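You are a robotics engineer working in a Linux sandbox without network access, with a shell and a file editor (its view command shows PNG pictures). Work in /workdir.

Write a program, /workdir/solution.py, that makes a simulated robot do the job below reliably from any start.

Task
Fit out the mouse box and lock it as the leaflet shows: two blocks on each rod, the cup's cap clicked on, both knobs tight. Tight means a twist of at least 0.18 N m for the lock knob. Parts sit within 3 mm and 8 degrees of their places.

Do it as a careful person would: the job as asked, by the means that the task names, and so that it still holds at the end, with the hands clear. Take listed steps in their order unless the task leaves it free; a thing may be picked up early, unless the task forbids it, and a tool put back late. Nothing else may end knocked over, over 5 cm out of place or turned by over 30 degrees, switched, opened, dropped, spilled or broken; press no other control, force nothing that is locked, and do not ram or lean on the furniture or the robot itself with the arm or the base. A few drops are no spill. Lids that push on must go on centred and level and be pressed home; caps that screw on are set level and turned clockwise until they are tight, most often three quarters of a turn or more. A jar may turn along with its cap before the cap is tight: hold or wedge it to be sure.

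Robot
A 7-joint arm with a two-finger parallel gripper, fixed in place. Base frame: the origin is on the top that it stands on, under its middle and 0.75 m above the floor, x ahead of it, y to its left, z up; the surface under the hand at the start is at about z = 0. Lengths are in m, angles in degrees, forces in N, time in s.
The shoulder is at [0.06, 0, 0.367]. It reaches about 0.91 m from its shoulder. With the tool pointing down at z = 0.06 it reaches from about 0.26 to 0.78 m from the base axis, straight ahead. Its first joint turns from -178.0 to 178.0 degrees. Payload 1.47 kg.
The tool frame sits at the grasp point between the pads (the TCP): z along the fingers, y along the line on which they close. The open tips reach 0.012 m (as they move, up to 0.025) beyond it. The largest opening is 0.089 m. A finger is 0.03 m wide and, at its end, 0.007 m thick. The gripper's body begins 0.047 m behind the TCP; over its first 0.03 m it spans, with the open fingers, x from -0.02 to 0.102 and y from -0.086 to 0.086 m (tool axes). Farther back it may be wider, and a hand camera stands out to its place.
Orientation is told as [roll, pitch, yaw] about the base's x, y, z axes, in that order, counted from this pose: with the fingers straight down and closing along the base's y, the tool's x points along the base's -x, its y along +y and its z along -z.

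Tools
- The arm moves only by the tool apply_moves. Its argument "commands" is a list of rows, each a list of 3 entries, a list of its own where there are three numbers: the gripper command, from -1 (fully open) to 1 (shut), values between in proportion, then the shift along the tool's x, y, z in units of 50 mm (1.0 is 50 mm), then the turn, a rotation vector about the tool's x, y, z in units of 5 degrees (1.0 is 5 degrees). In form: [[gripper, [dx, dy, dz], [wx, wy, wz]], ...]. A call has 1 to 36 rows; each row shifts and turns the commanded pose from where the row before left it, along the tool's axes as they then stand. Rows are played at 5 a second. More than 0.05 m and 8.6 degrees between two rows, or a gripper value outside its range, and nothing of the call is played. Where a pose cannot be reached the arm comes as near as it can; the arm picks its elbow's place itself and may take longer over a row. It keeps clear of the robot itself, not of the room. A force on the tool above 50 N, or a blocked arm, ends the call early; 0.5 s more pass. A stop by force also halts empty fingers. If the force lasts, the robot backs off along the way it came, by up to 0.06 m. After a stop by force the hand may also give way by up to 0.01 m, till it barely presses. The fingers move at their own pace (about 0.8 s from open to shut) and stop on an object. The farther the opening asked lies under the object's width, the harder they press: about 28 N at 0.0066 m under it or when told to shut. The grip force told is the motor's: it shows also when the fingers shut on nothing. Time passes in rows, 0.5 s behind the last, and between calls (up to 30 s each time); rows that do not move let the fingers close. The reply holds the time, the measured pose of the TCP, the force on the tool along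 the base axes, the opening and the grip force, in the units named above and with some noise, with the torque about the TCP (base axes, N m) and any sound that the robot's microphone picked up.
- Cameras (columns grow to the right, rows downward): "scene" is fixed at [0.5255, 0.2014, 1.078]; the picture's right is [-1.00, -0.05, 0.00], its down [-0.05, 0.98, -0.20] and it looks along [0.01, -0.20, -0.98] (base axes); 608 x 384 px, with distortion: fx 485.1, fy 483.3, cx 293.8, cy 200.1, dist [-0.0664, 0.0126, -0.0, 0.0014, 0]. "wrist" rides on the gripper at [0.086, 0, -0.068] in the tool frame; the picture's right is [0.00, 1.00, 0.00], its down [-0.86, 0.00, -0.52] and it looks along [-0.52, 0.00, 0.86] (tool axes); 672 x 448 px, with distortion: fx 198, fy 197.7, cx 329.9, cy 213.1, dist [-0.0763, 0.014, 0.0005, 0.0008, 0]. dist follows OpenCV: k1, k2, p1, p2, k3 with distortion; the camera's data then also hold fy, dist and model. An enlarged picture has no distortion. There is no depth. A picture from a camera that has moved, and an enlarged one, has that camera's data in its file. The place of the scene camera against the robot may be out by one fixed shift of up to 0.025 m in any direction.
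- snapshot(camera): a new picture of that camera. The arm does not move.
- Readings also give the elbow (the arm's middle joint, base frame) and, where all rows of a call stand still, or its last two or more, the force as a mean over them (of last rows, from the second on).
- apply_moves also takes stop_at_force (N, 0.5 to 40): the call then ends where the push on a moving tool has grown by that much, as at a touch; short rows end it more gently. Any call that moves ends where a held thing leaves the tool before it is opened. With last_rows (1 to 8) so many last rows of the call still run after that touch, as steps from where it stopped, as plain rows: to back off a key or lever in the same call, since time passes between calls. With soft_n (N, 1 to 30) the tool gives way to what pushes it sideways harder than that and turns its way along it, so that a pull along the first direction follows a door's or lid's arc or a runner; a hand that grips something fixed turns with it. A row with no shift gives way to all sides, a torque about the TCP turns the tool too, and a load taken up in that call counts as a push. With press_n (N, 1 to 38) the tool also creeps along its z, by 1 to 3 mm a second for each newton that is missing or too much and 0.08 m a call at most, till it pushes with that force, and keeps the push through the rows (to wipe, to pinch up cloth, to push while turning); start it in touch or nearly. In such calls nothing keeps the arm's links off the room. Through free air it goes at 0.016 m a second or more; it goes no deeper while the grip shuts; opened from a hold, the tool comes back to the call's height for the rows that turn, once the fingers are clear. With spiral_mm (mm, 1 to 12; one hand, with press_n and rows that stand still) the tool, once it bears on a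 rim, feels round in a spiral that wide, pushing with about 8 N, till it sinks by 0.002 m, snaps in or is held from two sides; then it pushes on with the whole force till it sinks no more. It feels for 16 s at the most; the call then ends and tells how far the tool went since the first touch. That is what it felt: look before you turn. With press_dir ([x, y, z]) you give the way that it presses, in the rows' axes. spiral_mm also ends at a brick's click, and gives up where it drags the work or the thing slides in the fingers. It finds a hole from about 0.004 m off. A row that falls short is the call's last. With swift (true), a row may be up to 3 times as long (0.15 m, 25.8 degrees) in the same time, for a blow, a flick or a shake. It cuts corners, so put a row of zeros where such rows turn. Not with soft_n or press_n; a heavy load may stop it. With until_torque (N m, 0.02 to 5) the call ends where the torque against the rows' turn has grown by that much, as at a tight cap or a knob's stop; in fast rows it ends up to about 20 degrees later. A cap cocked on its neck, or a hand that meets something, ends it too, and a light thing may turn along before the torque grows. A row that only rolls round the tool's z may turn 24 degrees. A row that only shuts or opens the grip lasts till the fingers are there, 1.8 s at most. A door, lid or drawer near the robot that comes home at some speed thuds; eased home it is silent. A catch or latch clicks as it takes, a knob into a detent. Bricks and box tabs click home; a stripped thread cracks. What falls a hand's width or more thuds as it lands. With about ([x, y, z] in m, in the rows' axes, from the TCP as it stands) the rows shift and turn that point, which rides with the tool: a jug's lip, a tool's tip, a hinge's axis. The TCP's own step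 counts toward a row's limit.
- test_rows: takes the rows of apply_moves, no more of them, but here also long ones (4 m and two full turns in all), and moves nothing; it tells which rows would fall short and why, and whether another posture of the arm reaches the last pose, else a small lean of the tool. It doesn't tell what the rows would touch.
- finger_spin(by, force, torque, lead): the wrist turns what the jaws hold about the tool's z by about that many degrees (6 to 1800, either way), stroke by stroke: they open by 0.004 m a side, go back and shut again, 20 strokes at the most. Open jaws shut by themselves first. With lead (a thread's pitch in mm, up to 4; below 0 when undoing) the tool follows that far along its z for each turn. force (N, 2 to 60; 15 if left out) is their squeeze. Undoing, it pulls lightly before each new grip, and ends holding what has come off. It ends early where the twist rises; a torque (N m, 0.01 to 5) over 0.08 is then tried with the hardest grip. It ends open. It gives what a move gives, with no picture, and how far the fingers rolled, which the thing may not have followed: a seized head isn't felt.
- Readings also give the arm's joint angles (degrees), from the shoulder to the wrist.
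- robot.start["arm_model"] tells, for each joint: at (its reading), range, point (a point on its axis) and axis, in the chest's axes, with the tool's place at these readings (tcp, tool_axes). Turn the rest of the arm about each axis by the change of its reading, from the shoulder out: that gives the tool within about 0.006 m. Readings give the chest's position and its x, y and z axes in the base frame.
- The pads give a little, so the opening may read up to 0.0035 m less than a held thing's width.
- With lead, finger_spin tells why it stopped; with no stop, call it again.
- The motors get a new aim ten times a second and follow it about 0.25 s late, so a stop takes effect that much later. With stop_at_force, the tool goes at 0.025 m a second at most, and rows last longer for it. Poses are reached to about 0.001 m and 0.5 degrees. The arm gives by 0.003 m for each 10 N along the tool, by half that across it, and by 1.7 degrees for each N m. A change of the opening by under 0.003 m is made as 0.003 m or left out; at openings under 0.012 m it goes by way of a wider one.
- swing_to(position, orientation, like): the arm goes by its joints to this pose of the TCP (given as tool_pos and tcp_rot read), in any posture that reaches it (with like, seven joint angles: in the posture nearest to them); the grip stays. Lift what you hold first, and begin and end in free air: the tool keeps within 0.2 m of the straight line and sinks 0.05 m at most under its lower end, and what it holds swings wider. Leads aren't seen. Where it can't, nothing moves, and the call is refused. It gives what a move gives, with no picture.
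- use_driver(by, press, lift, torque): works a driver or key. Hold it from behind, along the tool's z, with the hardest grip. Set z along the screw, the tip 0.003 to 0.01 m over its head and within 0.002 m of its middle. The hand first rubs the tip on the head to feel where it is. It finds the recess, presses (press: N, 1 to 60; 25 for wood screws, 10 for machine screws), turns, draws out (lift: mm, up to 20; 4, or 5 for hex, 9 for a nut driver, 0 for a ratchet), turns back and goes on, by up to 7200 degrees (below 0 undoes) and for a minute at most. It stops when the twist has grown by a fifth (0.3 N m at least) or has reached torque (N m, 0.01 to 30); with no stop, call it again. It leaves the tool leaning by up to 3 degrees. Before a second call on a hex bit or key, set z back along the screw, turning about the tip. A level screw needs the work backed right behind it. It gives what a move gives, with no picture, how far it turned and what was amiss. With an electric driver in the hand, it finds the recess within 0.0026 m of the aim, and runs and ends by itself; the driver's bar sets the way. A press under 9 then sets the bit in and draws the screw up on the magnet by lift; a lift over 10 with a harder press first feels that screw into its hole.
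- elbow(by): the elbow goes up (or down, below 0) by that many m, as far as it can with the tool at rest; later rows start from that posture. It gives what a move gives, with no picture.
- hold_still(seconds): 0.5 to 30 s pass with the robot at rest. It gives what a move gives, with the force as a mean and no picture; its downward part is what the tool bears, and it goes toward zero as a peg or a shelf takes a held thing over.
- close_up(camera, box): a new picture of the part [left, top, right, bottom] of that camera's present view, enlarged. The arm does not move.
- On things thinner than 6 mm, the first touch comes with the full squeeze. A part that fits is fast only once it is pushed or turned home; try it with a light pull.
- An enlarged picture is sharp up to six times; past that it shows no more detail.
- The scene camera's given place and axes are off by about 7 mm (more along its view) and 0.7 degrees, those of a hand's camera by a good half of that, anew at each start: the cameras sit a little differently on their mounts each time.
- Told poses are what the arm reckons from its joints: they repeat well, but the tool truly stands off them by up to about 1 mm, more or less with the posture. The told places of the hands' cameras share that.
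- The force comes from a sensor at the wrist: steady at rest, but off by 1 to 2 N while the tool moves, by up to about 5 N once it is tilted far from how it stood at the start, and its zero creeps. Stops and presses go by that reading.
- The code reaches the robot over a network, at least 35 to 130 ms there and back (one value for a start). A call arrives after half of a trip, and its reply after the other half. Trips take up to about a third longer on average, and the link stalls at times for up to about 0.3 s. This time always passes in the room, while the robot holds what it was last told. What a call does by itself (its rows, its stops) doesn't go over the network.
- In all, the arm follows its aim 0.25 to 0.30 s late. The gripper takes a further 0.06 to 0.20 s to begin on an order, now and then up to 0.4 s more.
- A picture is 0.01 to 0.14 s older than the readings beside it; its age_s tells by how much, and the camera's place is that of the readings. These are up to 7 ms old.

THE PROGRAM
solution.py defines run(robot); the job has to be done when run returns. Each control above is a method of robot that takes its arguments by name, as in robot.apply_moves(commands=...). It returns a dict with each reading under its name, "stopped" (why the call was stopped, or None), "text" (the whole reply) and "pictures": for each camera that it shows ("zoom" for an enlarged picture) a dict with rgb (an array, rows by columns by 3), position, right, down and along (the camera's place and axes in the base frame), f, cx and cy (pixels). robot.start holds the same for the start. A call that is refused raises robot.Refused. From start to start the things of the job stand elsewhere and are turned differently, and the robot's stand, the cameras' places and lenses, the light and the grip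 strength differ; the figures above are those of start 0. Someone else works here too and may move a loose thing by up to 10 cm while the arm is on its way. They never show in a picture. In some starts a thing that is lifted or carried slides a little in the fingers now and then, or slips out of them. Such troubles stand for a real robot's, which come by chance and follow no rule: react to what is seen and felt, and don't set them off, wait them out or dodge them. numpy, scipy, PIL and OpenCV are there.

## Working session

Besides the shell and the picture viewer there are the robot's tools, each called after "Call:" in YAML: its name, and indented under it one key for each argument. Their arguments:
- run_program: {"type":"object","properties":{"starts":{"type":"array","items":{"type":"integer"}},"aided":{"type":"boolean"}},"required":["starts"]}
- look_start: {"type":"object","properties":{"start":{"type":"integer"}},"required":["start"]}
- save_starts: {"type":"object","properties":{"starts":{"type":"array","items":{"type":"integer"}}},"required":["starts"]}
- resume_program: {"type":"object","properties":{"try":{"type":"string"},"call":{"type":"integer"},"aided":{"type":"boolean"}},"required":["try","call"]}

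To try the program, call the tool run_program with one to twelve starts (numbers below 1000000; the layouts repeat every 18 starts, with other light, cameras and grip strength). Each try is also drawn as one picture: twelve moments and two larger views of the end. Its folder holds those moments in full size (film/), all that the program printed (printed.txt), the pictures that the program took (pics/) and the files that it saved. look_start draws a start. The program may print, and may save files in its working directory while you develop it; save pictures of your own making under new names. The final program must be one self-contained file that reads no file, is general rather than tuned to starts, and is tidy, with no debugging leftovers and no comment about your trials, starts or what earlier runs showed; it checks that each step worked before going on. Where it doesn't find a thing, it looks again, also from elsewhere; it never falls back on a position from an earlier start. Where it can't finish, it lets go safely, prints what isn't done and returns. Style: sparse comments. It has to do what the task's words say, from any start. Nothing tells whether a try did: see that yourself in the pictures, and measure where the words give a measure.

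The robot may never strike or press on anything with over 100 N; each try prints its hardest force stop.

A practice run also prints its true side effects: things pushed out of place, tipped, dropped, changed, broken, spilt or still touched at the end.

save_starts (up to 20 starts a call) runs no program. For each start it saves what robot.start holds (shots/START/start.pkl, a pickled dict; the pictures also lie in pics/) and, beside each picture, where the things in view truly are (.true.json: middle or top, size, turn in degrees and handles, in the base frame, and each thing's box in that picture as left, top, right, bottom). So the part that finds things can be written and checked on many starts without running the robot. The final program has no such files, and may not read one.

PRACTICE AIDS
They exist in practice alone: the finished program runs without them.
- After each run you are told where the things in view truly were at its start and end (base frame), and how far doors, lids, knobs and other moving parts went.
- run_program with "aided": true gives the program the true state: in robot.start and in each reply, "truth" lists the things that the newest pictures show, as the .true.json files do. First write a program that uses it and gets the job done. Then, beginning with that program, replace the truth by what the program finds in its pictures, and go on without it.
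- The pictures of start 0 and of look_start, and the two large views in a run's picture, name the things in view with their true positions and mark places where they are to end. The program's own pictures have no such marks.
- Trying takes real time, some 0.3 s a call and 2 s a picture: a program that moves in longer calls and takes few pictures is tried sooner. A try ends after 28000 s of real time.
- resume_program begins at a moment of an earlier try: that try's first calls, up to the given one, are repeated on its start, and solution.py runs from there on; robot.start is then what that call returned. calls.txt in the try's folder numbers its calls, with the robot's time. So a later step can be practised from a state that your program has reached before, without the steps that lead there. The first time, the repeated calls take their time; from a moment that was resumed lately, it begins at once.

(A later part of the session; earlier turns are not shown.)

```bash
cd /workdir && wc -l dev/src/* && cat dev/src/10_geometry.py dev/src/20_models.py
```

```text
  136 dev/src/10_geometry.py
  297 dev/src/20_models.py
  340 dev/src/30_vision.py
  165 dev/src/35_search.py
  167 dev/src/40_arm.py
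  139 dev/src/50_plan.py
  613 dev/src/60_job.py
 1857 total
"""Fits out the mouse box and locks it.

Poses are 4x4 matrices in the bench frame: its origin lies on the table under the box, x runs along
the box toward the lid, y toward the baffles' holders. Lengths are in m, angles in degrees.
"""
import functools
import itertools
from dataclasses import dataclass, replace

import cv2
import numpy as np
from scipy.optimize import least_squares
from scipy.spatial.transform import Rotation

MM = 0.001
EX, EY, UP = np.eye(3)
TOOL_DOWN = np.diag([-1.0, 1.0, -1.0])


class Trouble(Exception):
    """A step did not work; another look and another try may mend it."""


class Lost(Trouble):
    """A part has to be looked for."""

    def __init__(self, message, kind, near):
        super().__init__(message)
        self.kind, self.near = kind, near


class Missing(Trouble):
    """A part was looked for everywhere in vain."""


# ---------------------------------------------------------------- geometry

def turn(vector):
    return Rotation.from_rotvec(vector, degrees=True).as_matrix()


def turn_vector(R):
    return Rotation.from_matrix(R).as_rotvec(degrees=True)


def unit(v):
    return v / (np.linalg.norm(v, axis=-1, keepdims=True) + 1e-12)


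def dot(a, b):
    return (a * b).sum(-1)


def across(v, direction):
    """The part of v that is square to a unit direction."""
    return v - dot(v, direction)[..., None] * direction


def angle(a, b):
    return np.degrees(np.arccos(np.clip(dot(unit(a), unit(b)), -1, 1)))


def apart(a, b):
    """The distance between points as seen from above."""
    return np.linalg.norm(np.subtract(a, b)[..., :2], axis=-1)


def swing(a, b):
    """The least rotation that takes direction a to direction b."""
    return turn(unit(np.cross(a, b)) * angle(a, b))


def rigid(R=np.eye(3), at=(0, 0, 0)):
    T = np.eye(4)
    T[:3, :3], T[:3, 3] = R, at
    return T


def inverse(T):
    return rigid(T[:3, :3].T, -T[:3, :3].T @ T[:3, 3])


def apply(T, points):
    return np.asarray(points) @ T[:3, :3].T + T[:3, 3]


def moved(T, shift=(0, 0, 0), R=np.eye(3)):
    """T shifted, and turned about its own origin, along the outer frame's axes."""
    return rigid(R @ T[:3, :3], T[:3, 3] + shift)


def line(start, goal, step, degrees=7):
    """Poses from start (left out) to goal in even steps."""
    shift, by = goal[:3, 3] - start[:3, 3], turn_vector(goal[:3, :3] @ start[:3, :3].T)
    count = max(1, int(np.ceil(max(np.linalg.norm(shift) / step, np.linalg.norm(by) / degrees))))
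    return [moved(start, shift * t, turn(by * t)) for t in np.arange(1, count + 1) / count]


def grid(*axes):
    return np.stack(np.meshgrid(*axes, indexing='ij'), -1).reshape(-1, len(axes))


def span(low, high, step):
    return np.linspace(low, high, int(np.ceil((high - low) / step - 1e-6)) + 1)


def slab(x0, x1, y0, y1, z, step=0.7 * MM):
    return grid(span(x0, x1, step), span(y0, y1, step), [z])


def disc(x, y, z, radius, step=0.7 * MM):
    points = slab(-radius, radius, -radius, radius, z, step)
    return points[np.hypot(points[:, 0], points[:, 1]) <= radius] + [x, y, 0]


def skin(low, high, step):
    """Points on the six faces of a cuboid."""
    axes = [span(a, b, step) for a, b in zip(low, high)]
    return np.vstack([grid(*[a[[0, -1]] if j == i else a for j, a in enumerate(axes)]) for i in range(3)])


def circle(x, y, z, radius, count=48):
    """An edge: rows of point, tangent and the direction from which it can be seen."""
    a = np.arange(count) * 2 * np.pi / count
    c, s, zero = np.cos(a), np.sin(a), np.zeros(count)
    return np.c_[x + radius * c, y + radius * s, z + zero, -s, c, zero, zero, zero, zero + np.sign(z)]


def rectangle(x0, x1, y0, y1, z, step):
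    corners = np.array([[x0, y0, z], [x1, y0, z], [x1, y1, z], [x0, y1, z]])
    rows = []
    for a, b in zip(corners, np.roll(corners, -1, 0)):
        count = max(2, round(np.linalg.norm(b - a) / step))
        rows += [[*(a + (b - a) * (i + 0.5) / count), *unit(b - a), 0, 0, np.sign(z)] for i in range(count)]
    return np.array(rows)


# ---------------------------------------------------------------- the kit

BOARD, BOARD_TOP = (-0.35, 0.35, -0.125, 0.215), 0.005
FLOOR, RIM = 0.031, 0.081
SLOT_X, SLOT_Y = 0.0648, 0.012
SOCKET_X, SOCKET_Y, SOCKET_TOP = 0.065, -0.030, 0.043
RING_Y = -0.035
STUD_X, STUD_TOP = 0.120, 0.097
LABEL = (-0.075, 0.075, 0.021, 0.0635)
HANDLE = (-0.035, -0.0065, 0.002), (0.035, 0.0065, 0.022)


@dataclass
class Pinch:
    """Two opposite faces to grip. In its frame the fingers close along y, on a patch of x and z."""
    frame: np.ndarray
    width: float
    patch: tuple
    bite: float
    pitches: range
    lowest: float = -1.0


@dataclass(eq=False)
class Kind:
    """The convex pieces give the silhouette, marks the other edges, sketch a few edges for searching, core the coloured points."""
    name: str
    size: np.ndarray
    cloud: np.ndarray
    pieces: tuple = ()
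    marks: np.ndarray = None
    sketch: np.ndarray = None
    core: np.ndarray = None
    colour: str = None
    pinches: tuple = ()
    round: bool = False
    either_way_up: bool = False
    sure: float = 0.5  # the share of its edges that must match
    rests: tuple = (0, 90)  # the tilts at which it rests on level ground

    def hull(self):
        return np.vstack(self.pieces)

    def symmetries(self):
        spins = range(0, 360, 10 if self.round else 180 if self.either_way_up else 360)
        flips = (0, 180) if self.either_way_up else (0,)
        return np.array([turn(spin * UP) @ turn(flip * EY) for flip in flips for spin in spins])


@dataclass(eq=False)
class Body:
    kind: Kind
    pose: np.ndarray

    @property
    def at(self):
        return self.pose[:3, 3]

    @property
    def axis(self):
        flipped = self.kind.either_way_up and self.pose[2, 2] < 0
        return self.pose[:3, 2] * (-1 if flipped else 1)

    @property
    def top(self):
        return self.at + self.axis * self.kind.size[2] / 2

    @property
    def tilt(self):
        return angle(self.axis, UP)

    @property
    def cloud(self):
        return apply(self.pose, self.kind.cloud)

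    @property
    def hull(self):
        return apply(self.pose, self.kind.hull)


def round_kind(name, profiles, rings, bite=0, either_way_up=False, **more):
    """profiles: radius and height (mm) of the corners of each convex piece; rings: those of the circles on its faces."""
    profiles, rings = [np.array(profile) * MM for profile in profiles], np.array(rings) * MM
    if either_way_up:
        profiles, rings = [np.vstack([profile, profile * [1, -1]]) for profile in profiles], np.vstack([rings, rings * [1, -1]])
    (r, h), cloud = abs(np.vstack(profiles)).max(0), []
    for radius, heights in ((profile[:, 0].max(), profile[:, 1]) for profile in profiles):
        cloud += [circle(0, 0, z, radius, int(radius * 9000))[:, :3] for z in span(heights.min(), heights.max(), 0.7 * MM)]
        cloud += [disc(0, 0, z, radius) for z in (heights.min(), heights.max())]
    pieces = tuple(np.vstack([circle(0, 0, z, radius)[:, :3] for radius, z in profile]) for profile in profiles)
    marks = np.vstack([circle(0, 0, z, radius, max(28, 12 + int(2 * radius / MM))) for radius, z in rings])
    wall = profiles[0][profiles[0][:, 0] == r, 1]
    step = (3 * np.pi * r + 2 * np.ptp(wall)) / 36
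    near, far = (circle(0, 0, z, r, int(2 * np.pi * r / step))[:, :6] for z in (wall.max(), wall.min()))
    sides = grid([-r, r], [0], span(wall.min(), wall.max(), step), [0], [0], [1])
    sketch = np.pad(np.vstack([near, far[far[:, 1] > 0], sides]), ((0, 0), (0, 1)), constant_values=1)
    core = np.vstack([np.eye(3), -np.eye(3)]) * [r, r, h] * 0.7
    if h > 3 * r:  # a slender thing's sides must not run on past its ends
        beyond = h + np.array([4, 8, 12]) * MM
        sketch = np.vstack([sketch, grid([-r, r], [0], np.r_[beyond, -beyond], [0], [0], [1], [-1.5])])
        core = np.outer(np.linspace(-0.85, 0.85, 7), h * UP)
    face = 0.7 * profiles[-1][:, 0].max()
    pitches = range(-90, 91, 10) if either_way_up else range(-180, 180, 10)
    pinches = (Pinch(np.eye(3), 2 * r, (0, wall.min(), wall.max()), bite * MM, pitches),
               *(Pinch(turn(s * EX), 2 * h, (face, -face, face), r, range(1)) for s in (90, -90)))
    return Kind(name, 2 * np.array([r, r, h]), np.vstack(cloud), pieces, marks, sketch, core, pinches=pinches,
                round=True, either_way_up=either_way_up, **more)


def baffle_kind():
    half = np.array([42, 2, 24.5]) * MM
    x, y, z = half
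    hull = np.vstack([grid(*zip(-h, h)) for h in half - np.array([(0, 0, 2.5), (2.5, 1.3, 0)]) * MM])
    sketch = rectangle(-x, x, -z, z, 1, 7 * MM)[:, [0, 6, 1, 3, 5, 4, 8]]
    core = grid(np.linspace(-0.9 * x, 0.9 * x, 5), [0], [-0.85 * z, 0, 0.85 * z])
    pitches = range(-90, 91, 10)
    pinches = (Pinch(np.eye(3), 2 * y, (x, -z, z), 0.018, pitches), Pinch(turn(90 * UP), 2 * x, (y, -z, z), 0.018, pitches),
               Pinch(turn(90 * EX), 2 * z, (x, -y, y), 0.004, range(-30, 31, 10)))
    return Kind('baffle', 2 * half, skin(-half, half, 0.7 * MM), (hull,), np.zeros((0, 9)), sketch, core, 'orange', pinches, False, True)


def lid_kind():
    half = np.array([132, 72, 2]) * MM
    (x, y, z), (hx, hy, top) = half, HANDLE[1]
    cloud = np.vstack([skin(-half, half, 0.7 * MM), skin(*HANDLE, 0.7 * MM)])
    marks = np.vstack([rectangle(*LABEL, z + 0.6 * MM, 5 * MM)] + [circle(s * STUD_X, 0, z, 3.8 * MM, 16) for s in (1, -1)])
    sketch = np.vstack([rectangle(-x, x, -y, y, z, 0.025), rectangle(*LABEL, z, 0.02)])[:, [0, 1, 2, 3, 4, 5, 8]]
    core = grid(np.linspace(-0.07, 0.07, 8), [0.025, 0.061], [z])
    pinches = tuple(Pinch(turn(heading * UP), 2 * long, (short, z, top), 0.012, range(-50, 51, 5), z + 3 * MM)
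                    for heading, long, short in ((90, hx, hy), (270, hx, hy), (0, hy, hx), (180, hy, hx)))
    return Kind('lid', 2 * half, cloud, (grid(*zip(-half, half)),), marks, sketch, core, 'yellow', pinches, sure=0.72, rests=(0,))


def box_kind():
    clouds = [slab(-0.135, 0.135, -0.075, 0.075, 0.028), slab(-0.11, 0.11, -0.07, 0.07, FLOOR)]
    marks = [rectangle(-0.1097, 0.1097, -0.0698, 0.0698, RIM, 4 * MM), rectangle(-0.1072, 0.1072, -0.0673, 0.0673, RIM, 6 * MM),
             circle(0, RING_Y, 0.0345, 0.0204, 40)]
    clouds += [circle(0, RING_Y, 0.035, r * MM, 200)[:, :3] for r in (18.5, 19.2, 20)]
    for s in (1, -1):
        blocks = [(0.1075, 0.11, -0.07, 0.07), (0, 0.11, 0.0675, 0.07), (0, 0.11, -0.07, -0.0675), (0.11, 0.13, -0.01, 0.01),
                  (0.019, 0.0285, 0.007, 0.0176), (0.101, 0.108, 0.007, 0.0176)]
        clouds += [slab(*block, RIM) * [s, 1, 1] for block in blocks]
        clouds += [disc(s * SOCKET_X, SOCKET_Y, SOCKET_TOP, 0.008)]
        marks += [circle(s * SOCKET_X, SOCKET_Y, SOCKET_TOP, r, 24) for r in (0.008, 0.0049)]
        marks += [circle(s * STUD_X, 0, STUD_TOP, 0.002, 12), rectangle(s * 0.019, s * 0.022, 0.007, 0.0176, 0.0805, 2 * MM)]
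    return Kind('box', np.array([0.27, 0.15, STUD_TOP]), np.vstack(clouds), marks=np.vstack(marks))


BOX, BAFFLE, LID = box_kind(), baffle_kind(), lid_kind()
ROD = round_kind('rod', [[(2, 24), (3, 23)]], [(2, 24)], 17, True, sure=0.42)
BLOCK = round_kind('block', [[(13.5, 8), (14.07, 7.5)]], [(14.05, 7.8), (3.75, 6.7)], 12, True, colour='teal')
CUP = round_kind('cup', [[(16.8, 13), (17.1, 12.4), (17.1, -12.2), (16.6, -13)]], [(17.05, 12.9), (14.4, 12.7), (16.4, -13)], 14,
                 rests=(0, 90, 180))
CAP = round_kind('cap', [[(19.2, 5), (19.95, 4.2), (19.95, -4.6), (19.5, -5)]], [(18.9, 5), (17.4, -4.6)], 7,
                 colour='red', rests=(0, 90, 180))
KNOB = round_kind('knob', [[(13.55, 8.5), (14, 8), (14, -3), (13.55, -3.5)], [(8, -3.5), (8, -8.5)]],
                  [(14, 8.5), (3.25, 8.5), (7.8, -8.5), (3.25, -7.5)], 10, colour='yellow', rests=(0, 90, 180))
STUD = round_kind('stud', [[(2, 8), (3, 7), (3, -8)]], [(2, 8)])
ROD_HOLDER = round_kind('rod holder', [[(8, 7.5), (8.5, 7), (8.5, -7.5)]], [(8.3, 7.3), (4.6, 7.5)])
ROD_HOLDER.sketch = np.vstack([ROD_HOLDER.sketch, ROD.sketch[ROD.sketch[:, 2] > -8 * MM] + np.eye(7)[2] * 16.5 * MM])
BAFFLE_HOLDER = Kind('baffle holder', np.array([0.06, 0.017, 0.014]), slab(-0.03, 0.03, -0.0085, 0.0085, 0.007),
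                     (grid([-0.03, 0.03], [-0.0085, 0.0085], [-0.007, 0.007]),))
LOOKALIKES = {CUP: rigid(turn(180 * EX)), CAP: rigid(turn(180 * EX)), KNOB: rigid(turn(180 * EX), 0.005 * UP),
              LID: rigid(turn(180 * UP), sum(LABEL[2:]) * EY)}
HOLDERS = {ROD: ROD_HOLDER, BAFFLE: BAFFLE_HOLDER}


@dataclass(eq=False)
class Seat:
    """A place for a part. It goes in over the last `entry` m, onto `guide`, and may stand `proud` till it is driven home."""
    kind: Kind
    pose: np.ndarray
    entry: float = 0.0
    guide: Kind = None
    proud: float = 0.0
    any_heading: bool = False

    @property
    def at(self):
        return self.pose[:3, 3]

    def holds(self, body):
        if body.kind is not self.kind or apart(body.at, self.at) > 3 * MM or not -3 * MM < body.at[2] - self.at[2] < self.proud + 3 * MM:
            return False
        turns = self.pose[:3, :3].T @ body.pose[:3, :3] @ self.kind.symmetries
        return body.tilt < 7 and (self.kind.round or np.linalg.norm(turn_vector(turns), axis=1).min() < 7)


def leaflet():
    """The seats in the box's frame, in the order of the leaflet's steps."""
    def seat(kind, x, y, foot, *more):
        return Seat(kind, rigid(at=(x, y, foot + kind.size[2] / 2)), *more)

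    sides = (1, -1)
    return [*(seat(BAFFLE, s * SLOT_X, SLOT_Y, FLOOR, RIM - FLOOR) for s in sides),
            *(seat(ROD, s * SOCKET_X, SOCKET_Y, FLOOR, SOCKET_TOP - FLOOR) for s in sides),
            *(seat(BLOCK, s * SOCKET_X, SOCKET_Y, foot, FLOOR + ROD.size[2] - foot, ROD)
              for foot in (SOCKET_TOP, SOCKET_TOP + BLOCK.size[2]) for s in sides),
            seat(CUP, 0, RING_Y, FLOOR, 0.005), seat(CAP, 0, RING_Y, 0.0505, 0.007, CUP, 0.003),
            seat(LID, 0, 0, RIM, STUD_TOP - RIM),
            *(seat(KNOB, s * STUD_X, 0, RIM + LID.size[2], 0.012, STUD, 0.006) for s in sides)]


class Relief:
    """A height map of the bench and what stands on it."""
    LOW, SHAPE = np.array([-0.7, -0.45]), (1250, 900)

    def __init__(self, heights):
        self.heights = heights
        self.widened = {0: heights}

    @classmethod
    def bare(cls, base):
        """Table and board, the robot's stand, and a bank for all that stands behind the board."""
        x, y = (np.float32(cells * MM + low) for cells, low in zip(np.ogrid[:cls.SHAPE[0], :cls.SHAPE[1]], cls.LOW))
        sx, sy = (a * x + b * y + c for a, b, _, c in inverse(base)[:2])
        heights = BOARD_TOP * ((x > BOARD[0]) & (x < BOARD[1]) & (y > BOARD[2]) & (y < BOARD[3]))
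        heights = np.maximum(heights, np.clip((BOARD[2] - 0.01 - y) * 2.4, 0, 0.28))
        heights = np.maximum(heights, 0.1 * ((abs(sx) < 0.14) & (sy > -0.13) & (sy < 0.215)))
        return cls(heights.astype(np.float32))

    def cells(self, points):
        i = ((points[..., 0] - self.LOW[0]) / MM + 0.5).astype(int).clip(0, self.SHAPE[0] - 1)
        j = ((points[..., 1] - self.LOW[1]) / MM + 0.5).astype(int).clip(0, self.SHAPE[1] - 1)
        return i * self.SHAPE[1] + j

    def plus(self, clouds):
        heights = self.heights.copy()
        for points in clouds:
            np.maximum.at(heights.ravel(), self.cells(points), points[:, 2].astype(np.float32))
        return Relief(heights)

    def under(self, points, margin=0):
        """The greatest height within so many mm of each point."""
        if margin not in self.widened:
            self.widened[margin] = cv2.dilate(self.heights, np.ones((2 * margin + 1,) * 2, np.uint8))
        return self.widened[margin].ravel()[self.cells(points)]

    def shortfall(self, points, margin=0):
        """How far a set of points has to rise to be clear."""
        return (self.under(points, margin) - points[..., 2]).max(-1)

    def hides(self, points, eye):
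        rays = points[:, None] + unit(eye - points)[:, None] * np.arange(0.004, 0.12, 0.0015)[:, None]
        return self.shortfall(rays) > 1.2 * MM


# ---------------------------------------------------------------- the hand

FULL_GAP = 0.0889
FINGER = np.array([  # half width, inner and outer face from the pad, start and end behind the tip
    [16, 0, 7, 0, 38], [9, 0, 12.5, 8, 40], [15, 3, 17, 38, 65], [12, 17, 24, 44, 65], [12, 24, 31, 51, 70],
    [7, 31, 51, 56, 85]]) * MM
PALM = np.array([[(-28, -51, -90), (28, 51, -47)], [(-54, -48, -135), (38, 48, -78)], [(-48, -48, -300), (48, 48, -135)]]) * MM
CAMERA_HOUSING = np.array([(61, -18, -108), (112, 18, -58)]) * MM


def tip_reach(gap):
    """How far the fingertips stand beyond the tool frame; they swing on 55 mm links."""
    return np.sqrt(0.055 ** 2 - (gap / 2 - 0.009) ** 2) - 0.030


def hand_cuboids(gap):
    tip, cuboids = tip_reach(gap), []
    for (x, y0, y1, h0, h1), side in itertools.product(FINGER, (1, -1)):
        y0, y1 = sorted([side * (gap / 2 + y0), side * (gap / 2 + y1)])
        cuboids.append([(-x, y0, tip - h1), (x, y1, tip - h0)])
    return np.concatenate([cuboids, PALM])


@functools.cache
def hand_points(gap):
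    """Points on the hand's surface in the tool frame, from the fingertips back."""
    cuboids = [*hand_cuboids(gap), CAMERA_HOUSING]
    steps = [3.6] * 2 + [5] * (2 * len(FINGER) - 2) + [9, 25, 35, 9]
    points = np.vstack([skin(low, high, step * MM) for (low, high), step in zip(cuboids, steps)])
    points = points[np.argsort(-points[:, 2], kind='stable')]
    # the corners of the fingertips are rounded
    centre = np.array([0.012, 0, tip_reach(gap) - 0.004])
    beyond = (abs(points) * [1, 0, 0] + points * [0, 0, 1] - centre)
    corner = (beyond[:, 0] > 0) & (beyond[:, 2] > 0)
    excess = beyond[corner] - unit(beyond[corner]) * np.minimum(np.linalg.norm(beyond[corner], axis=1), 0.004)[:, None]
    points[corner] -= excess * np.c_[np.sign(points[corner, 0]), np.ones((corner.sum(), 2))]
    return points


def hand_hides(points, eye, gap):
    """Which points the hand hides from the eye; all in the tool frame."""
    cuboids = hand_cuboids(gap)[:-1]
    ray = points - eye + 1e-9
    t = (cuboids[:, :, None] - eye) / ray
    enter, leave = t.min(1).max(-1), t.max(1).min(-1)
    return ((enter < leave) & (enter < 0.98) & (leave > 0)).any(0)
```

```bash
cd /workdir && cat dev/src/30_vision.py dev/src/35_search.py
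```

```text
# ---------------------------------------------------------------- pictures

TINTS = {'teal': (-1, 1, 0), 'red': (1, -0.7, -0.3), 'yellow': (0.4, 0.6, -1), 'orange': (1, -0.3, -0.7)}


class View:
    """A picture without distortion, with the camera's pose and the hand's."""

    def __init__(self, picture, base, mount=np.eye(4), tool=None, gap=FULL_GAP, held=None):
        self.rgb = np.asarray(picture['rgb'], np.float32)
        self.f, self.centre = picture['f'], np.array([picture['cx'], picture['cy']])
        axes = Rotation.from_matrix(np.c_[picture['right'], picture['down'], picture['along']]).as_matrix()
        self.told = base @ rigid(axes, picture['position'])
        self.mount, self.tool, self.gap, self.held = mount, tool, gap, held
        self.channels = {}

    @property
    def pose(self):
        return self.told @ self.mount

    @property
    def eye(self):
        return self.pose[:3, 3]

    def project(self, points):
        v = apply(inverse(self.pose), points)
        return v[..., :2] / np.maximum(v[..., 2:], MM) * self.f + self.centre

    def rays(self, pixels):
        pixels = np.asarray(pixels, float)
        return np.concatenate([(pixels - self.centre) / self.f, np.ones_like(pixels[..., :1])], -1) @ self.pose[:3, :3].T

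    def on_level(self, pixels, z):
        rays = self.rays(pixels)
        return self.eye + rays * (z - self.eye[2]) / np.minimum(rays[..., 2:], -0.05)

    def scale(self, point):
        """Pixels to the metre at a point."""
        return self.f / max(apply(inverse(self.pose), point)[2], 0.02)

    def behind_hand(self, points):
        to_tool, gap = inverse(self.tool), self.gap
        if self.held:
            to_tool, gap = moved(to_tool, -apply(to_tool, self.held.at) * EY), gap - 1.5 * MM
        return hand_hides(apply(to_tool, points), apply(to_tool, self.eye), gap)

    def sees(self, points, relief):
        pixels = self.project(points)
        inside = ((pixels > 4) & (pixels < np.array(self.rgb.shape[1::-1]) - 5)).all(-1)
        return inside & ~self.behind_hand(points) & ~relief.hides(points, self.eye)

    def cover(self, bodies):
        """The pixels that some bodies take up."""
        mask = np.zeros(self.rgb.shape[:2], np.float32)
        for body in bodies:
            border = cv2.convexHull(self.project(body.hull).clip(-1e4, 1e4).astype(np.int32))
            cv2.fillConvexPoly(mask, border, 1)
            cv2.polylines(mask, [border], True, 1, 2 + int(2 * MM * self.scale(body.at)))
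        return mask

    def clear(self):
        """The pixels that the hand leaves free."""
        height, width = self.rgb.shape[:2]
        pixels = grid(np.linspace(0, height, 56), np.linspace(0, width, 84))[:, ::-1]
        free = ~self.behind_hand(self.eye + self.rays(pixels)).reshape(56, 84)
        free = cv2.resize(cv2.erode(free.astype(np.float32), None), (width, height))
        return np.pad(free[2:-2, 2:-2], 2)

    def depths(self, relief):
        """How far along the camera's axis each pixel's ray gets before it meets the relief."""
        height, width = self.rgb.shape[:2]
        rays = self.rays(grid(np.arange(1.5, height, 4), np.arange(1.5, width, 4))[:, ::-1])
        depths = (np.arange(0.1, -0.004, -0.002) - self.eye[2]) / np.minimum(rays[:, 2:], -0.05)
        points = self.eye + rays[:, None] * depths[..., None]
        first = (relief.under(points) > points[..., 2]).argmax(1)
        return cv2.resize(np.float32(depths[np.arange(len(rays)), first]).reshape(-1, len(np.arange(1.5, width, 4))), (width, height))

    def gleam(self, point):
        """The pixels near a bright line that is no wider than a rod at that point."""
        wide, narrow = (cv2.getStructuringElement(cv2.MORPH_ELLIPSE, (int(size * self.scale(point)) | 1,) * 2) for size in (0.008, 0.003))
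        return cv2.dilate(np.float32(cv2.morphologyEx(self.channel('grey'), cv2.MORPH_TOPHAT, wide) > 0.2), narrow)

    def channel(self, name):
        if name not in self.channels:
            rgb = cv2.GaussianBlur(self.rgb, (0, 0), 0.9)
            if name in TINTS:
                self.channels[name] = rgb @ np.float32(TINTS[name]) / (rgb.mean(2) + 40)
            else:
                self.channels[name] = np.log(rgb.mean(2) + 10)
        return self.channels[name]

    def mask(self, colour):
        if (colour, 'mask') not in self.channels:
            logs = np.log(cv2.GaussianBlur(self.rgb, (0, 0), 1.0) + 10)
            rg, gb = logs[..., 0] - logs[..., 1], logs[..., 1] - logs[..., 2]
            masks = {'teal': (rg < -0.33) & (gb < 0.33) & (gb > -0.1), 'red': rg - gb > 0.5,
                     'yellow': (gb > 0.55) & (rg < 0.3 * gb + 0.02) & (rg > -0.1),
                     'orange': (rg > 0.33) & (gb > 0.38) & (rg > 0.42 * gb)}
            self.channels[colour, 'mask'] = masks[colour].astype(np.float32)
        return self.channels[colour, 'mask']

    def grain(self):
        """Edge directions as doubled angles, of nearly the same weight for weak and strong edges."""
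        logs = np.log(cv2.GaussianBlur(self.rgb, (0, 0), 1.2) + 10)
        gx, gy = cv2.Sobel(logs, -1, 1, 0), cv2.Sobel(logs, -1, 0, 1)
        xx, yy, xy = (gx * gx).mean(2), (gy * gy).mean(2), (gx * gy).mean(2)
        return np.dstack([xx - yy, 2 * xy]) / (xx + yy + 6 * np.median(xx + yy) + 1e-4)[..., None]

    def blurred_grain(self, blur, point):
        return cv2.GaussianBlur(self.grain, (0, 0), float(np.clip(blur * self.scale(point), 0.5, 20)))


def sample(image, pixels):
    flat = np.asarray(pixels, np.float32).reshape(-1, 2)
    padded = np.vstack([flat, np.zeros((-len(flat) % 512, 2), np.float32)]).reshape(-1, 512, 2)
    values = cv2.remap(image, padded, None, cv2.INTER_LINEAR, borderMode=cv2.BORDER_REPLICATE)
    return values.reshape(-1, *image.shape[2:])[:len(flat)].reshape(*np.shape(pixels)[:-1], *image.shape[2:])


def agreement(grain, along):
    """From 1 where the grain runs along a direction in the picture to -1 where it runs across."""
    x, y = along[..., 0], along[..., 1]
    return (grain[..., 0] * (y * y - x * x) - grain[..., 1] * 2 * x * y) / (x * x + y * y + 1e-4)


def borders(body, view):
    """The corners of the silhouette of each of a body's pieces, clockwise in the picture."""
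    pieces = (apply(body.pose, piece) for piece in body.kind.pieces)
    return [piece[cv2.convexHull(view.project(piece).astype(np.float32), returnPoints=False).ravel()] for piece in pieces]


def inset(points, corners, view):
    """How many pixels inside a silhouette some points lie."""
    depths = []
    for border in map(view.project, corners):
        inward = unit(np.roll(border, -1, 0) - border)[:, ::-1] * [-1, 1]
        depths.append((view.project(points) @ inward.T - dot(border, inward)).min(1))
    return np.max(depths, 0)


def outline(corners, view, least, count=90):
    """Points and tangents along a silhouette; each straight edge gets as many as if it had the least length."""
    a, b = np.vstack(corners), np.vstack([np.roll(border, -1, 0) for border in corners])
    lengths = np.linalg.norm(np.cross(b - a, unit(a - view.eye)), axis=1) + 1e-9
    lengths = np.where(lengths > 1.2 * MM, lengths.clip(least), lengths)
    ends = np.cumsum(lengths)
    along = (np.arange(count) + 0.5) * ends[-1] / count
    i = np.searchsorted(ends, along)
    points = b[i] - (b - a)[i] * ((ends[i] - along) / lengths[i])[:, None]
    outer = inset(points, corners, view) < 0.2
    return points[outer], unit(b - a)[i][outer]


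def contours(body, view, relief):
    """The edges of a body that a view should show: points, tangents, and which lie on the silhouette."""
    marks, R = body.kind.marks, body.pose[:3, :3]
    points, tangents = apply(body.pose, marks[:, :3]), marks[:, 3:6] @ R.T
    facing = (marks[:, 6:] @ R.T * unit(view.eye - points)).sum(1) > 0.25
    points, tangents, rim = points[facing], tangents[facing], np.zeros(facing.sum(), bool)
    if body.kind.pieces:
        corners = borders(body, view)
        edge, along = outline(corners, view, 0.015 * (body.kind is BAFFLE))
        inner = inset(points, corners, view) > 0.7 * MM * view.scale(body.at)
        points, tangents = np.vstack([edge, points[inner]]), np.vstack([along, tangents[inner]])
        rim = np.arange(len(points)) < len(edge)
    seen = view.sees(points, relief)
    if body.kind is BLOCK and len(points):  # no edge shows against another block
        centre, pixels = view.project(body.at), view.project(points)
        beside = pixels + unit(pixels - centre) * 2 * MM * view.scale(body.at)
        seen &= ~rim | (sample(view.mask('teal'), beside) < 0.5)
    if view.held not in (None, body) and len(points):
        seen &= sample(view.cover([view.held]), view.project(points)) < 0.5
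    return points[seen], tangents[seen], rim[seen]


def trace(body, view, relief, reach):
    """Looks for each edge across its expected place.

    Returns the model points whose edge was found, the normals of the planes through the eye and
    those edges, and how many points were in sight.
    """
    points, tangents, rim = contours(body, view, relief)
    if not len(points):
        return points, points, 0
    pixels = view.project(points)
    along = unit(view.project(points + 1e-4 * tangents) - pixels)
    outward = along[:, ::-1] * [1, -1]
    radius = max(reach * view.scale(body.at), 2.0)
    step = max(0.5, radius / 30)
    offsets = np.arange(-round(radius / step) - 2, round(radius / step) + 3) * step
    lines = pixels[:, None, None] + offsets[:, None, None] * outward[:, None, None] + np.c_[[-3, -1, 1, 3]] * along[:, None, None]

    def slope(channel):
        profile = sample(view.channel(channel), lines).mean(2)
        return (profile[:, :-2] - profile[:, 2:]) / (2 * step)

    strength = abs(slope('grey'))
    tinted = rim & bool(body.kind.colour) & (body.kind is not LID)
    if tinted.any():
        strength[tinted] = slope(body.kind.colour)[tinted]
    floor = np.where(tinted, 0.03, 0.008)
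    before, here, after = strength[:, :-2], strength[:, 1:-1], strength[:, 2:]
    aligned = agreement(sample(view.grain, lines[:, 2:-2]).mean(2), along[:, None]) > 0.2
    peaks = here * ((here >= before) & (here > after) & (here > floor[:, None]) & aligned)
    best = (peaks * np.exp(-0.7 * (offsets[2:-2] / radius) ** 2)).argmax(1)
    pick = np.arange(len(points)), best
    bend = np.minimum(before[pick] - 2 * here[pick] + after[pick], -1e-9)
    found = peaks[pick] > 0
    edge = pixels + outward * (offsets[best + 2] + found * step * (before[pick] - after[pick]) / (2 * bend))[:, None]
    normals = unit(np.cross(view.rays(edge), view.rays(edge + along)))
    return points[found], normals[found], len(points)


def fit(body, views, relief, shift, tilt, reaches=(3, 1.5, 0.8, 0.5), mount=None):
    """Moves the body onto its edges and returns the share of them that match.

    shift (mm) and tilt (degrees) tell how far the pose may be out along and about the bench's axes,
    or about the columns of a matrix. With a mount, the camera's seat on the hand is corrected too.
    """
    spread = np.zeros((12, 12))
    for i, (size, factor) in enumerate([(shift, MM), (tilt, np.pi / 180)]):
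        spread[3 * i:3 * i + 3, 3 * i:3 * i + 3] = factor * (size if np.ndim(size) == 2 else np.eye(3) * size)
    if mount is not None:
        spread[6:, 6:] = np.diag([5 * MM] * 3 + [0.012] * 3)
    total = np.zeros(12)
    for reach in np.multiply(reaches, MM):
        seen = [trace(body, view, relief, reach) for view in views]
        local = [apply(inverse(body.pose), points) for points, _, _ in seen]
        for _ in range(3):
            H, g = np.eye(12), -total
            for view, own, (_, normals, count) in zip(views, local, seen):
                points, R = apply(body.pose, own), view.pose[:3, :3]
                miss = (normals * (points - view.eye)).sum(1)
                J = np.c_[normals, np.cross(points - body.at, normals),
                          -normals @ R, -np.cross(points - view.eye, normals) @ R] @ spread
                width = max(reach / 3, 0.7 / view.scale(body.at))
                weight = 1 / (1 + (miss / width) ** 2) / max(count, 40) / (0.06 * MM) ** 2
                H, g = H + J.T @ (J * weight[:, None]), g - J.T @ (weight * miss)
            step = np.linalg.solve(H, g)
            total, step = total + step, spread @ step
            body.pose = moved(body.pose, step[:3], turn(np.degrees(step[3:6])))
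            if mount is not None:
                mount[:] = mount @ rigid(turn(np.degrees(step[9:])), step[6:9])
    return match(body, views, relief)


def match(body, views, relief):
    hits, count = 0, 0
    for view in views:
        points, normals, in_sight = trace(body, view, relief, MM)
        hits += (abs((normals * (points - view.eye)).sum(1)) < max(0.4 * MM, 1 / view.scale(body.at))).sum()
        count += in_sight
    return hits / max(count, 40)


def likeness(body, views, relief, shifts, blur, most=150):
    """How well the pictures' edges run along the body's at each of many shifts."""
    total, count = np.zeros(len(shifts)), np.zeros(len(shifts))
    for view in views:
        points, tangents, _ = contours(body, view, relief)
        keep = np.linspace(0, len(points) - 1, min(most, len(points))).astype(int)
        points, tangents = points[keep], tangents[keep]
        if len(points):
            along = unit(view.project(points + 1e-4 * tangents) - view.project(points))
            total += agreement(sample(view.blurred_grain(blur, body.at), view.project(points + shifts[:, None])), along).sum(1)
            count += len(points)
    return total / np.maximum(count, 30)


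def slide_to_edges(body, views, relief, reach, step, turns=(0,)):
    """Moves the body to the best of a grid of shifts (mm) and turns about the vertical."""
    shifts = grid(*[span(-r, r, step) for r in reach]) * MM
    best = -1, body.pose
    for by in turns:
        trial = Body(body.kind, moved(body.pose, R=turn(by * UP)))
        scores = likeness(trial, views, relief, shifts, 0.4 * step * MM)
        if scores.max() > best[0]:
            best = scores.max(), moved(trial.pose, shifts[scores.argmax()])
    body.pose = best[1]
    return best[0]


def spot_box(view):
    """The rough pose of a dark box with two orange baffles beside it, or None."""
    orange = view.mask('orange')
    seeds = view.on_level(np.argwhere(orange)[:, ::-1], 0.04) if orange.any() else np.zeros((0, 3))
    seeds = np.unique(np.round(seeds[np.hypot(*seeds[:, :2].T) < 1.0, :2] / 0.008), axis=0) * 0.008
    seeds = seeds[::len(seeds) // 250 + 1]
    if not len(seeds):
        return None
    orange, grey = cv2.GaussianBlur(orange, (0, 0), 1.5), view.channel('grey')
    baffles = [grid(s * np.array([0.03, 0.046, 0.062, 0.078, 0.094]), [0.15], [0.03, 0.045]) for s in (1, -1)]
    inside = grid(span(-0.1, 0.1, 0.04), span(-0.06, 0.06, 0.04), [0.075])
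    around = np.vstack([grid(span(-0.1, 0.1, 0.04), [-0.085, 0.085], [0.075]), grid([-0.122, 0.122], [-0.055, -0.03, 0.03, 0.055], [0.075])])
    best = 0.12, None
    for heading, side in itertools.product(range(0, 360, 3), (1, -1)):
        R = turn(heading * UP)
        centres = np.c_[seeds, np.zeros(len(seeds))] - R @ [side * 0.062, 0.15, 0]

        def mean(image, points):
            return sample(image, view.project(centres[:, None] + points @ R.T)).mean(1)

        score = np.sqrt(mean(orange, baffles[0]) * mean(orange, baffles[1])) * (mean(grey, around) - mean(grey, inside))
        if score.max() > best[0]:
            best = score.max(), rigid(R, centres[score.argmax()])
    return best[1]


def home_in(box, views, bare, reach, turns):
    """Finds the box's edges from a rough pose; returns the share of them that match."""
    for scope, step, by in ((reach, 2.5, turns), ((3, 3, 4), 1, (-1, -0.5, 0, 0.5, 1))):
        slide_to_edges(box, views, bare.plus([box.cloud]), scope, step, by)
    return fit(box, views, bare.plus([box.cloud]), 3, (0.5, 0.5, 1), (1.2, 0.8, 0.5))


def calibrate(box, views, bare, mount):
    """Corrects the box's pose and the camera's mount from views all round the box."""
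    sightings = []
    for view in views:
        seen = Body(BOX, box.pose)
        if home_in(seen, [view], bare, (20, 20, 20), range(-4, 5, 2)) > 0.4:
            sightings.append((view.told, inverse(view.pose) @ seen.pose))
    if len(sightings) < 3:
        return 0
    corners = grid([-0.1, 0.1], [-0.06, 0.06], [0.07])

    def poses(x):
        return rigid(turn(x[3:6]), x[:3] * MM), moved(box.pose, x[6:9] * MM, turn(x[9] * UP))

    def misses(x):
        seat, place = poses(x)
        gaps = [apply(told @ seat @ seen, corners) - apply(place, corners) for told, seen in sightings]
        return np.r_[np.ravel(gaps) / (0.7 * MM), x[:3] / (4, 4, 8), x[3:6] / 0.6]

    mount[:], box.pose = poses(least_squares(misses, np.zeros(10), loss='soft_l1').x)
    return fit(box, views, bare.plus([box.cloud]), 3, (0.1, 0.1, 1), (1.2, 0.8, 0.5, 0.5), mount)


# ---------------------------------------------------------------- searching for parts

def batches(count):
    return np.array_split(np.arange(count), count // 6000 + 1)


def shows_vents(cap, view, relief):
    """Whether the cap's face that is turned to the camera has the ring of eight dots."""
    ring = apply(cap.pose, circle(0, 0, np.sign(cap.axis @ (view.eye - cap.at)) * CAP.size[2] / 2, 0.01)[:, :3])
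    seen = np.flatnonzero(view.sees(ring, relief))
    grey = sample(view.channel('grey'), view.project(ring))[seen]
    return len(seen) > 15 and abs(np.mean((grey - grey.mean()) * np.exp(16j * np.pi * seen / len(ring)))) > 0.035


def unsteadiness(body, relief):
    """From 0, for a pose that can last, to 1 for one that floats, would topple or is sunk in something."""
    cloud = body.cloud
    touching = cloud[relief.under(cloud, 3) > cloud[:, 2] - 0.003]
    if not len(touching):
        return 1
    overhang = -cv2.pointPolygonTest(cv2.convexHull(np.float32(touching[:, :2] / MM)), tuple(body.at[:2] / MM), True)
    return np.clip(0.04 * (overhang - 2), 0, 1) + max(0, (relief.under(cloud) > cloud[:, 2] + 0.002).mean() - 0.3)


class Search:
    """Scores many poses of one kind of part near a point against some views, leaving out what is known."""

    def __init__(self, kind, views, relief, known, centre, radius):
        self.kind, self.views, self.relief, self.centre, self.radius = kind, views, relief, centre, radius
        known = [body for body in known if body.kind is kind or not kind.colour and body.kind not in (LID, ROD_HOLDER)]
        self.free = [view.clear * (1 - view.cover(known)) for view in views]
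        self.depths = [free * view.depths(relief) for view, free in zip(views, self.free)]
        self.masks = [free * cv2.GaussianBlur(view.gleam(centre) if kind is ROD else view.mask(kind.colour), (0, 0), 1.5)
                      for view, free in zip(views, self.free) if kind.colour or kind is ROD]
        self.random = np.random.default_rng(0)

    def votes(self, R, at, blur):
        """For each pose, how well its edges and its colour agree with what is in sight."""
        kind, sums = self.kind, np.zeros((2, 2, len(at)))
        sketch, weights = kind.sketch[:, :6].astype(np.float32), kind.sketch[:, 6] / (kind.sketch[:, 6] > 0).sum()
        waist = sum(kind.pinches[0].patch[1:]) / 2
        for i, view in enumerate(self.views):
            grain = np.dstack([view.blurred_grain(blur, self.centre), self.depths[i]])
            colour = np.dstack([self.masks[i], self.depths[i]]) if self.masks else None
            for some in batches(len(at)):
                centres, frames = apply(inverse(view.pose), at[some]), view.pose[:3, :3].T @ R[some]
                if kind.round:
                    axes = frames[..., 2] * -np.sign(dot(frames[..., 2], centres))[:, None]
                    centres = centres + (frames[..., 2] - axes) * waist
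                    near = unit(across(-centres, axes))
                    frames = np.stack([np.cross(near, axes), near, axes], -1)
                centres, frames = centres.astype(np.float32)[..., None], frames.astype(np.float32)

                def project(points):
                    v = frames @ points.T.astype(np.float32) + centres
                    depth = np.maximum(v[:, 2], 0.01)
                    return (v[:, :2] / depth[:, None] * view.f).transpose(0, 2, 1) + view.centre.astype(np.float32), depth

                pixels, depth = project(sketch[:, :3])
                values = sample(grain, pixels)
                seen = values[..., 2] > depth - 0.004
                votes = agreement(values, project(sketch[:, :3] + MM * sketch[:, 3:])[0] - pixels) * seen
                sums[0][:, some] += np.where(weights > 0, votes, votes.clip(0)) @ weights, seen @ weights.clip(0)
                if self.masks:
                    pixels, depth = project(kind.core)
                    values = sample(colour, pixels)
                    seen = values[..., 1] > depth - 0.004
                    sums[1][:, some] += (values[..., 0] * seen).mean(1), seen.mean(1)
        return sums[:, 0] / np.maximum(sums[:, 1], 0.3 + 0.25 * len(self.views))

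    def score(self, R, at, blur):
        return [1, 0.6] @ self.votes(R, at, blur)

    def merit(self, body):
        return self.score(body.pose[None, :3, :3], body.at[None], 0.6 * MM)[0]

    def quality(self, body, flat):
        """Fits a body to its edges; the share that match, less what speaks against it."""
        share = fit(body, self.views, self.relief, *(((2, 2, 0.1), (0.05, 0.05, 2)) if flat else (2, 4)), (2, 1, 0.6))
        edges, colour = self.votes(body.pose[None, :3, :3], body.at[None], 0.6 * MM)[:, 0]
        if self.kind.colour or self.kind is ROD and body.tilt > 30:
            share *= min(1, colour / 0.6)
        if self.kind is ROD:
            share *= np.clip(edges / 0.3, 0, 1)
        if self.kind is CAP and any(shows_vents(body, view, self.relief) for view in self.views) != (body.tilt < 90):
            share -= 0.15
        return share - 0.05 * (not flat) - unsteadiness(body, self.relief)

    def flat(self, tilts=(0,)):
        """Poses that rest flat at some tilts; for a coloured part, only near its colour."""
        kind = self.kind
        spots = disc(*self.centre[:2], 0, self.radius, (2 if kind.round else 8 if kind is LID else 3) * MM)
        spots[:, 2] = np.maximum(self.relief.under(spots), BOARD_TOP * (self.relief.under(spots, 8) > 0))
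        spots = spots[(spots[:, 1] > BOARD[2] - 0.015) & (spots[:, 2] < 0.095)]
        coloured = np.full(len(spots), not self.masks)
        for view, mask in zip(self.views, self.masks):
            blobs = cv2.morphologyEx((mask > 0.5).astype(np.uint8), cv2.MORPH_OPEN, None)
            distance = sample(cv2.distanceTransform(1 - blobs, cv2.DIST_L2, 3), view.project(spots + kind.size.min() / 2 * UP))
            coloured |= distance < {LID: 0.05, ROD: 0.002}.get(kind, 0.012) * view.scale(self.centre)
        poses = []
        for tilt in tilts:
            endwise = kind.round and tilt != 90
            headings = [0] if endwise else range(0, 180 if kind.round or kind.either_way_up else 360, 10 if kind.round else 6)
            at = spots[coloured | (kind is ROD and endwise)]
            for R in turn(np.outer(headings, UP)) @ turn(tilt * EX):
                poses.append((np.tile(R, (len(at), 1, 1)), at - (kind.hull @ R[2]).min() * UP))
        return map(np.concatenate, zip(*poses))

    def askew(self, seats, count=60000):
        """Poses of all sorts that lean on something or stick in a seat."""
        kind, random, poses = self.kind, self.random, []
        cloud = kind.cloud
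        probes = np.vstack([cloud[random.integers(len(cloud), size=30)], kind.hull[::len(kind.hull) // 16 + 1]]) * 0.93
        for i, view in enumerate(self.views):
            pixels = grid(*map(np.arange, view.rgb.shape[:2]))[:, ::-1]
            weights = cv2.distanceTransform(np.uint8((self.masks or self.free)[i] > 0.5), cv2.DIST_L2, 3).ravel()
            weights = weights.clip(0, 0.01 * view.scale(self.centre)) ** 2.0
            weights *= apart(view.on_level(pixels, self.centre[2]), self.centre) < self.radius + 0.01
            for _ in batches(count // len(self.views) * weights.any()) if weights.any() else ():
                through = pixels[random.choice(len(pixels), 6000, p=weights / weights.sum(dtype=float))]
                tilts = np.degrees(np.arccos(random.uniform(0.4 if kind is LID else -1, 1, 6000)))
                spins = np.where(random.random(6000) < 0.5, random.choice([0, 90, 180, 270], 6000), random.uniform(0, 360, 6000))
                R = Rotation.from_euler('zxz', np.c_[spins, tilts, random.uniform(0, 360, 6000)], degrees=True).as_matrix()
                middle, z = R @ kind.core.mean(0), random.uniform(0.01, 0.09, (6000, 1))
                for _ in range(2):
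                    at = view.on_level(through, z) - middle
                    at[:, 2] += self.relief.shortfall(probes @ R.transpose(0, 2, 1) + at[:, None], 5 * (kind is LID))
                    z = (at + middle)[:, 2:].clip(0, 0.13)
                poses.append((R, at))
        for seat in seats:
            R = turn(random.normal(0, (12, 12, 3), (6000, 3)) * random.random((6000, 1)) * 2) @ seat.pose[:3, :3]
            foot = seat.at + (random.uniform(0, seat.entry, (6000, 1)) - kind.size[2] / 2) * UP
            poses.append((R, foot + R[..., 2] * kind.size[2] / 2 + random.normal(0, 2 * MM, (6000, 3))))
        return map(np.concatenate, zip(*poses)) if poses else ((), ())

    def anyhow(self, seats=()):
        """The best matches, however the part may lie."""
        found = self.best(*self.flat(self.kind.rests), True, 4) + self.best(*self.askew(seats), False, 5)
        for _, body in sorted(found, key=lambda lead: -lead[0])[:3 * (self.kind in LOOKALIKES)]:
            other = Body(self.kind, body.pose @ LOOKALIKES[self.kind])
            found.append((self.quality(other, abs((body.tilt + 1) % 90 - 1) < 0.5), other))
        return sorted(found, key=lambda lead: -lead[0])

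    def best(self, R, at, flat, count):
        """Refines the likeliest poses that lie apart; returns their qualities and bodies, the best first."""
        if not len(at):
            return []
        kind, found = self.kind, []
        coarse, lever = (1.2 if kind.round else 6 if kind is LID else 3) * MM, kind.size.max() / 2
        order = np.argsort(-self.score(R, at, coarse))[:3000]
        cells = np.round(np.c_[at[order] / (5 * coarse), R[order, :, 2] * 3])
        order = order[np.sort(np.unique(cells, axis=0, return_index=True)[1])[:30 if flat else 120]]
        R, at, each = R[order], at[order], np.arange(len(order))
        for size in coarse * np.array([2, 2, 1.5, 1.5, 1, 1, 0.6, 0.4]):
            noise = self.random.normal(0, size, (2, len(at), 40, 3)) * np.linspace(0, 1, 40)[:, None]
            turns = turn(np.degrees(noise[0] / lever).reshape(-1, 3) * (UP if flat else 1.5)).reshape(-1, 40, 3, 3) @ R[:, None]
            places = at[:, None] + noise[1] * [1, 1, not flat]
            scores = self.score(turns.reshape(-1, 3, 3), places.reshape(-1, 3), size / 2).reshape(-1, 40)
            R, at, scores = (values[each, scores.argmax(1)] for values in (turns, places, scores))
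        while len(found) < count and scores.max() > (0.3 if kind.colour else 0.06):
            body = Body(kind, rigid(R[scores.argmax()], at[scores.argmax()]))
            scores[(np.linalg.norm(at - body.at, axis=1) < 0.012) & (R[..., 2] @ body.pose[:3, 2] > 0.95)] = -1
            found.append((self.quality(body, flat), body))
        return sorted(found, key=lambda lead: -lead[0])
```

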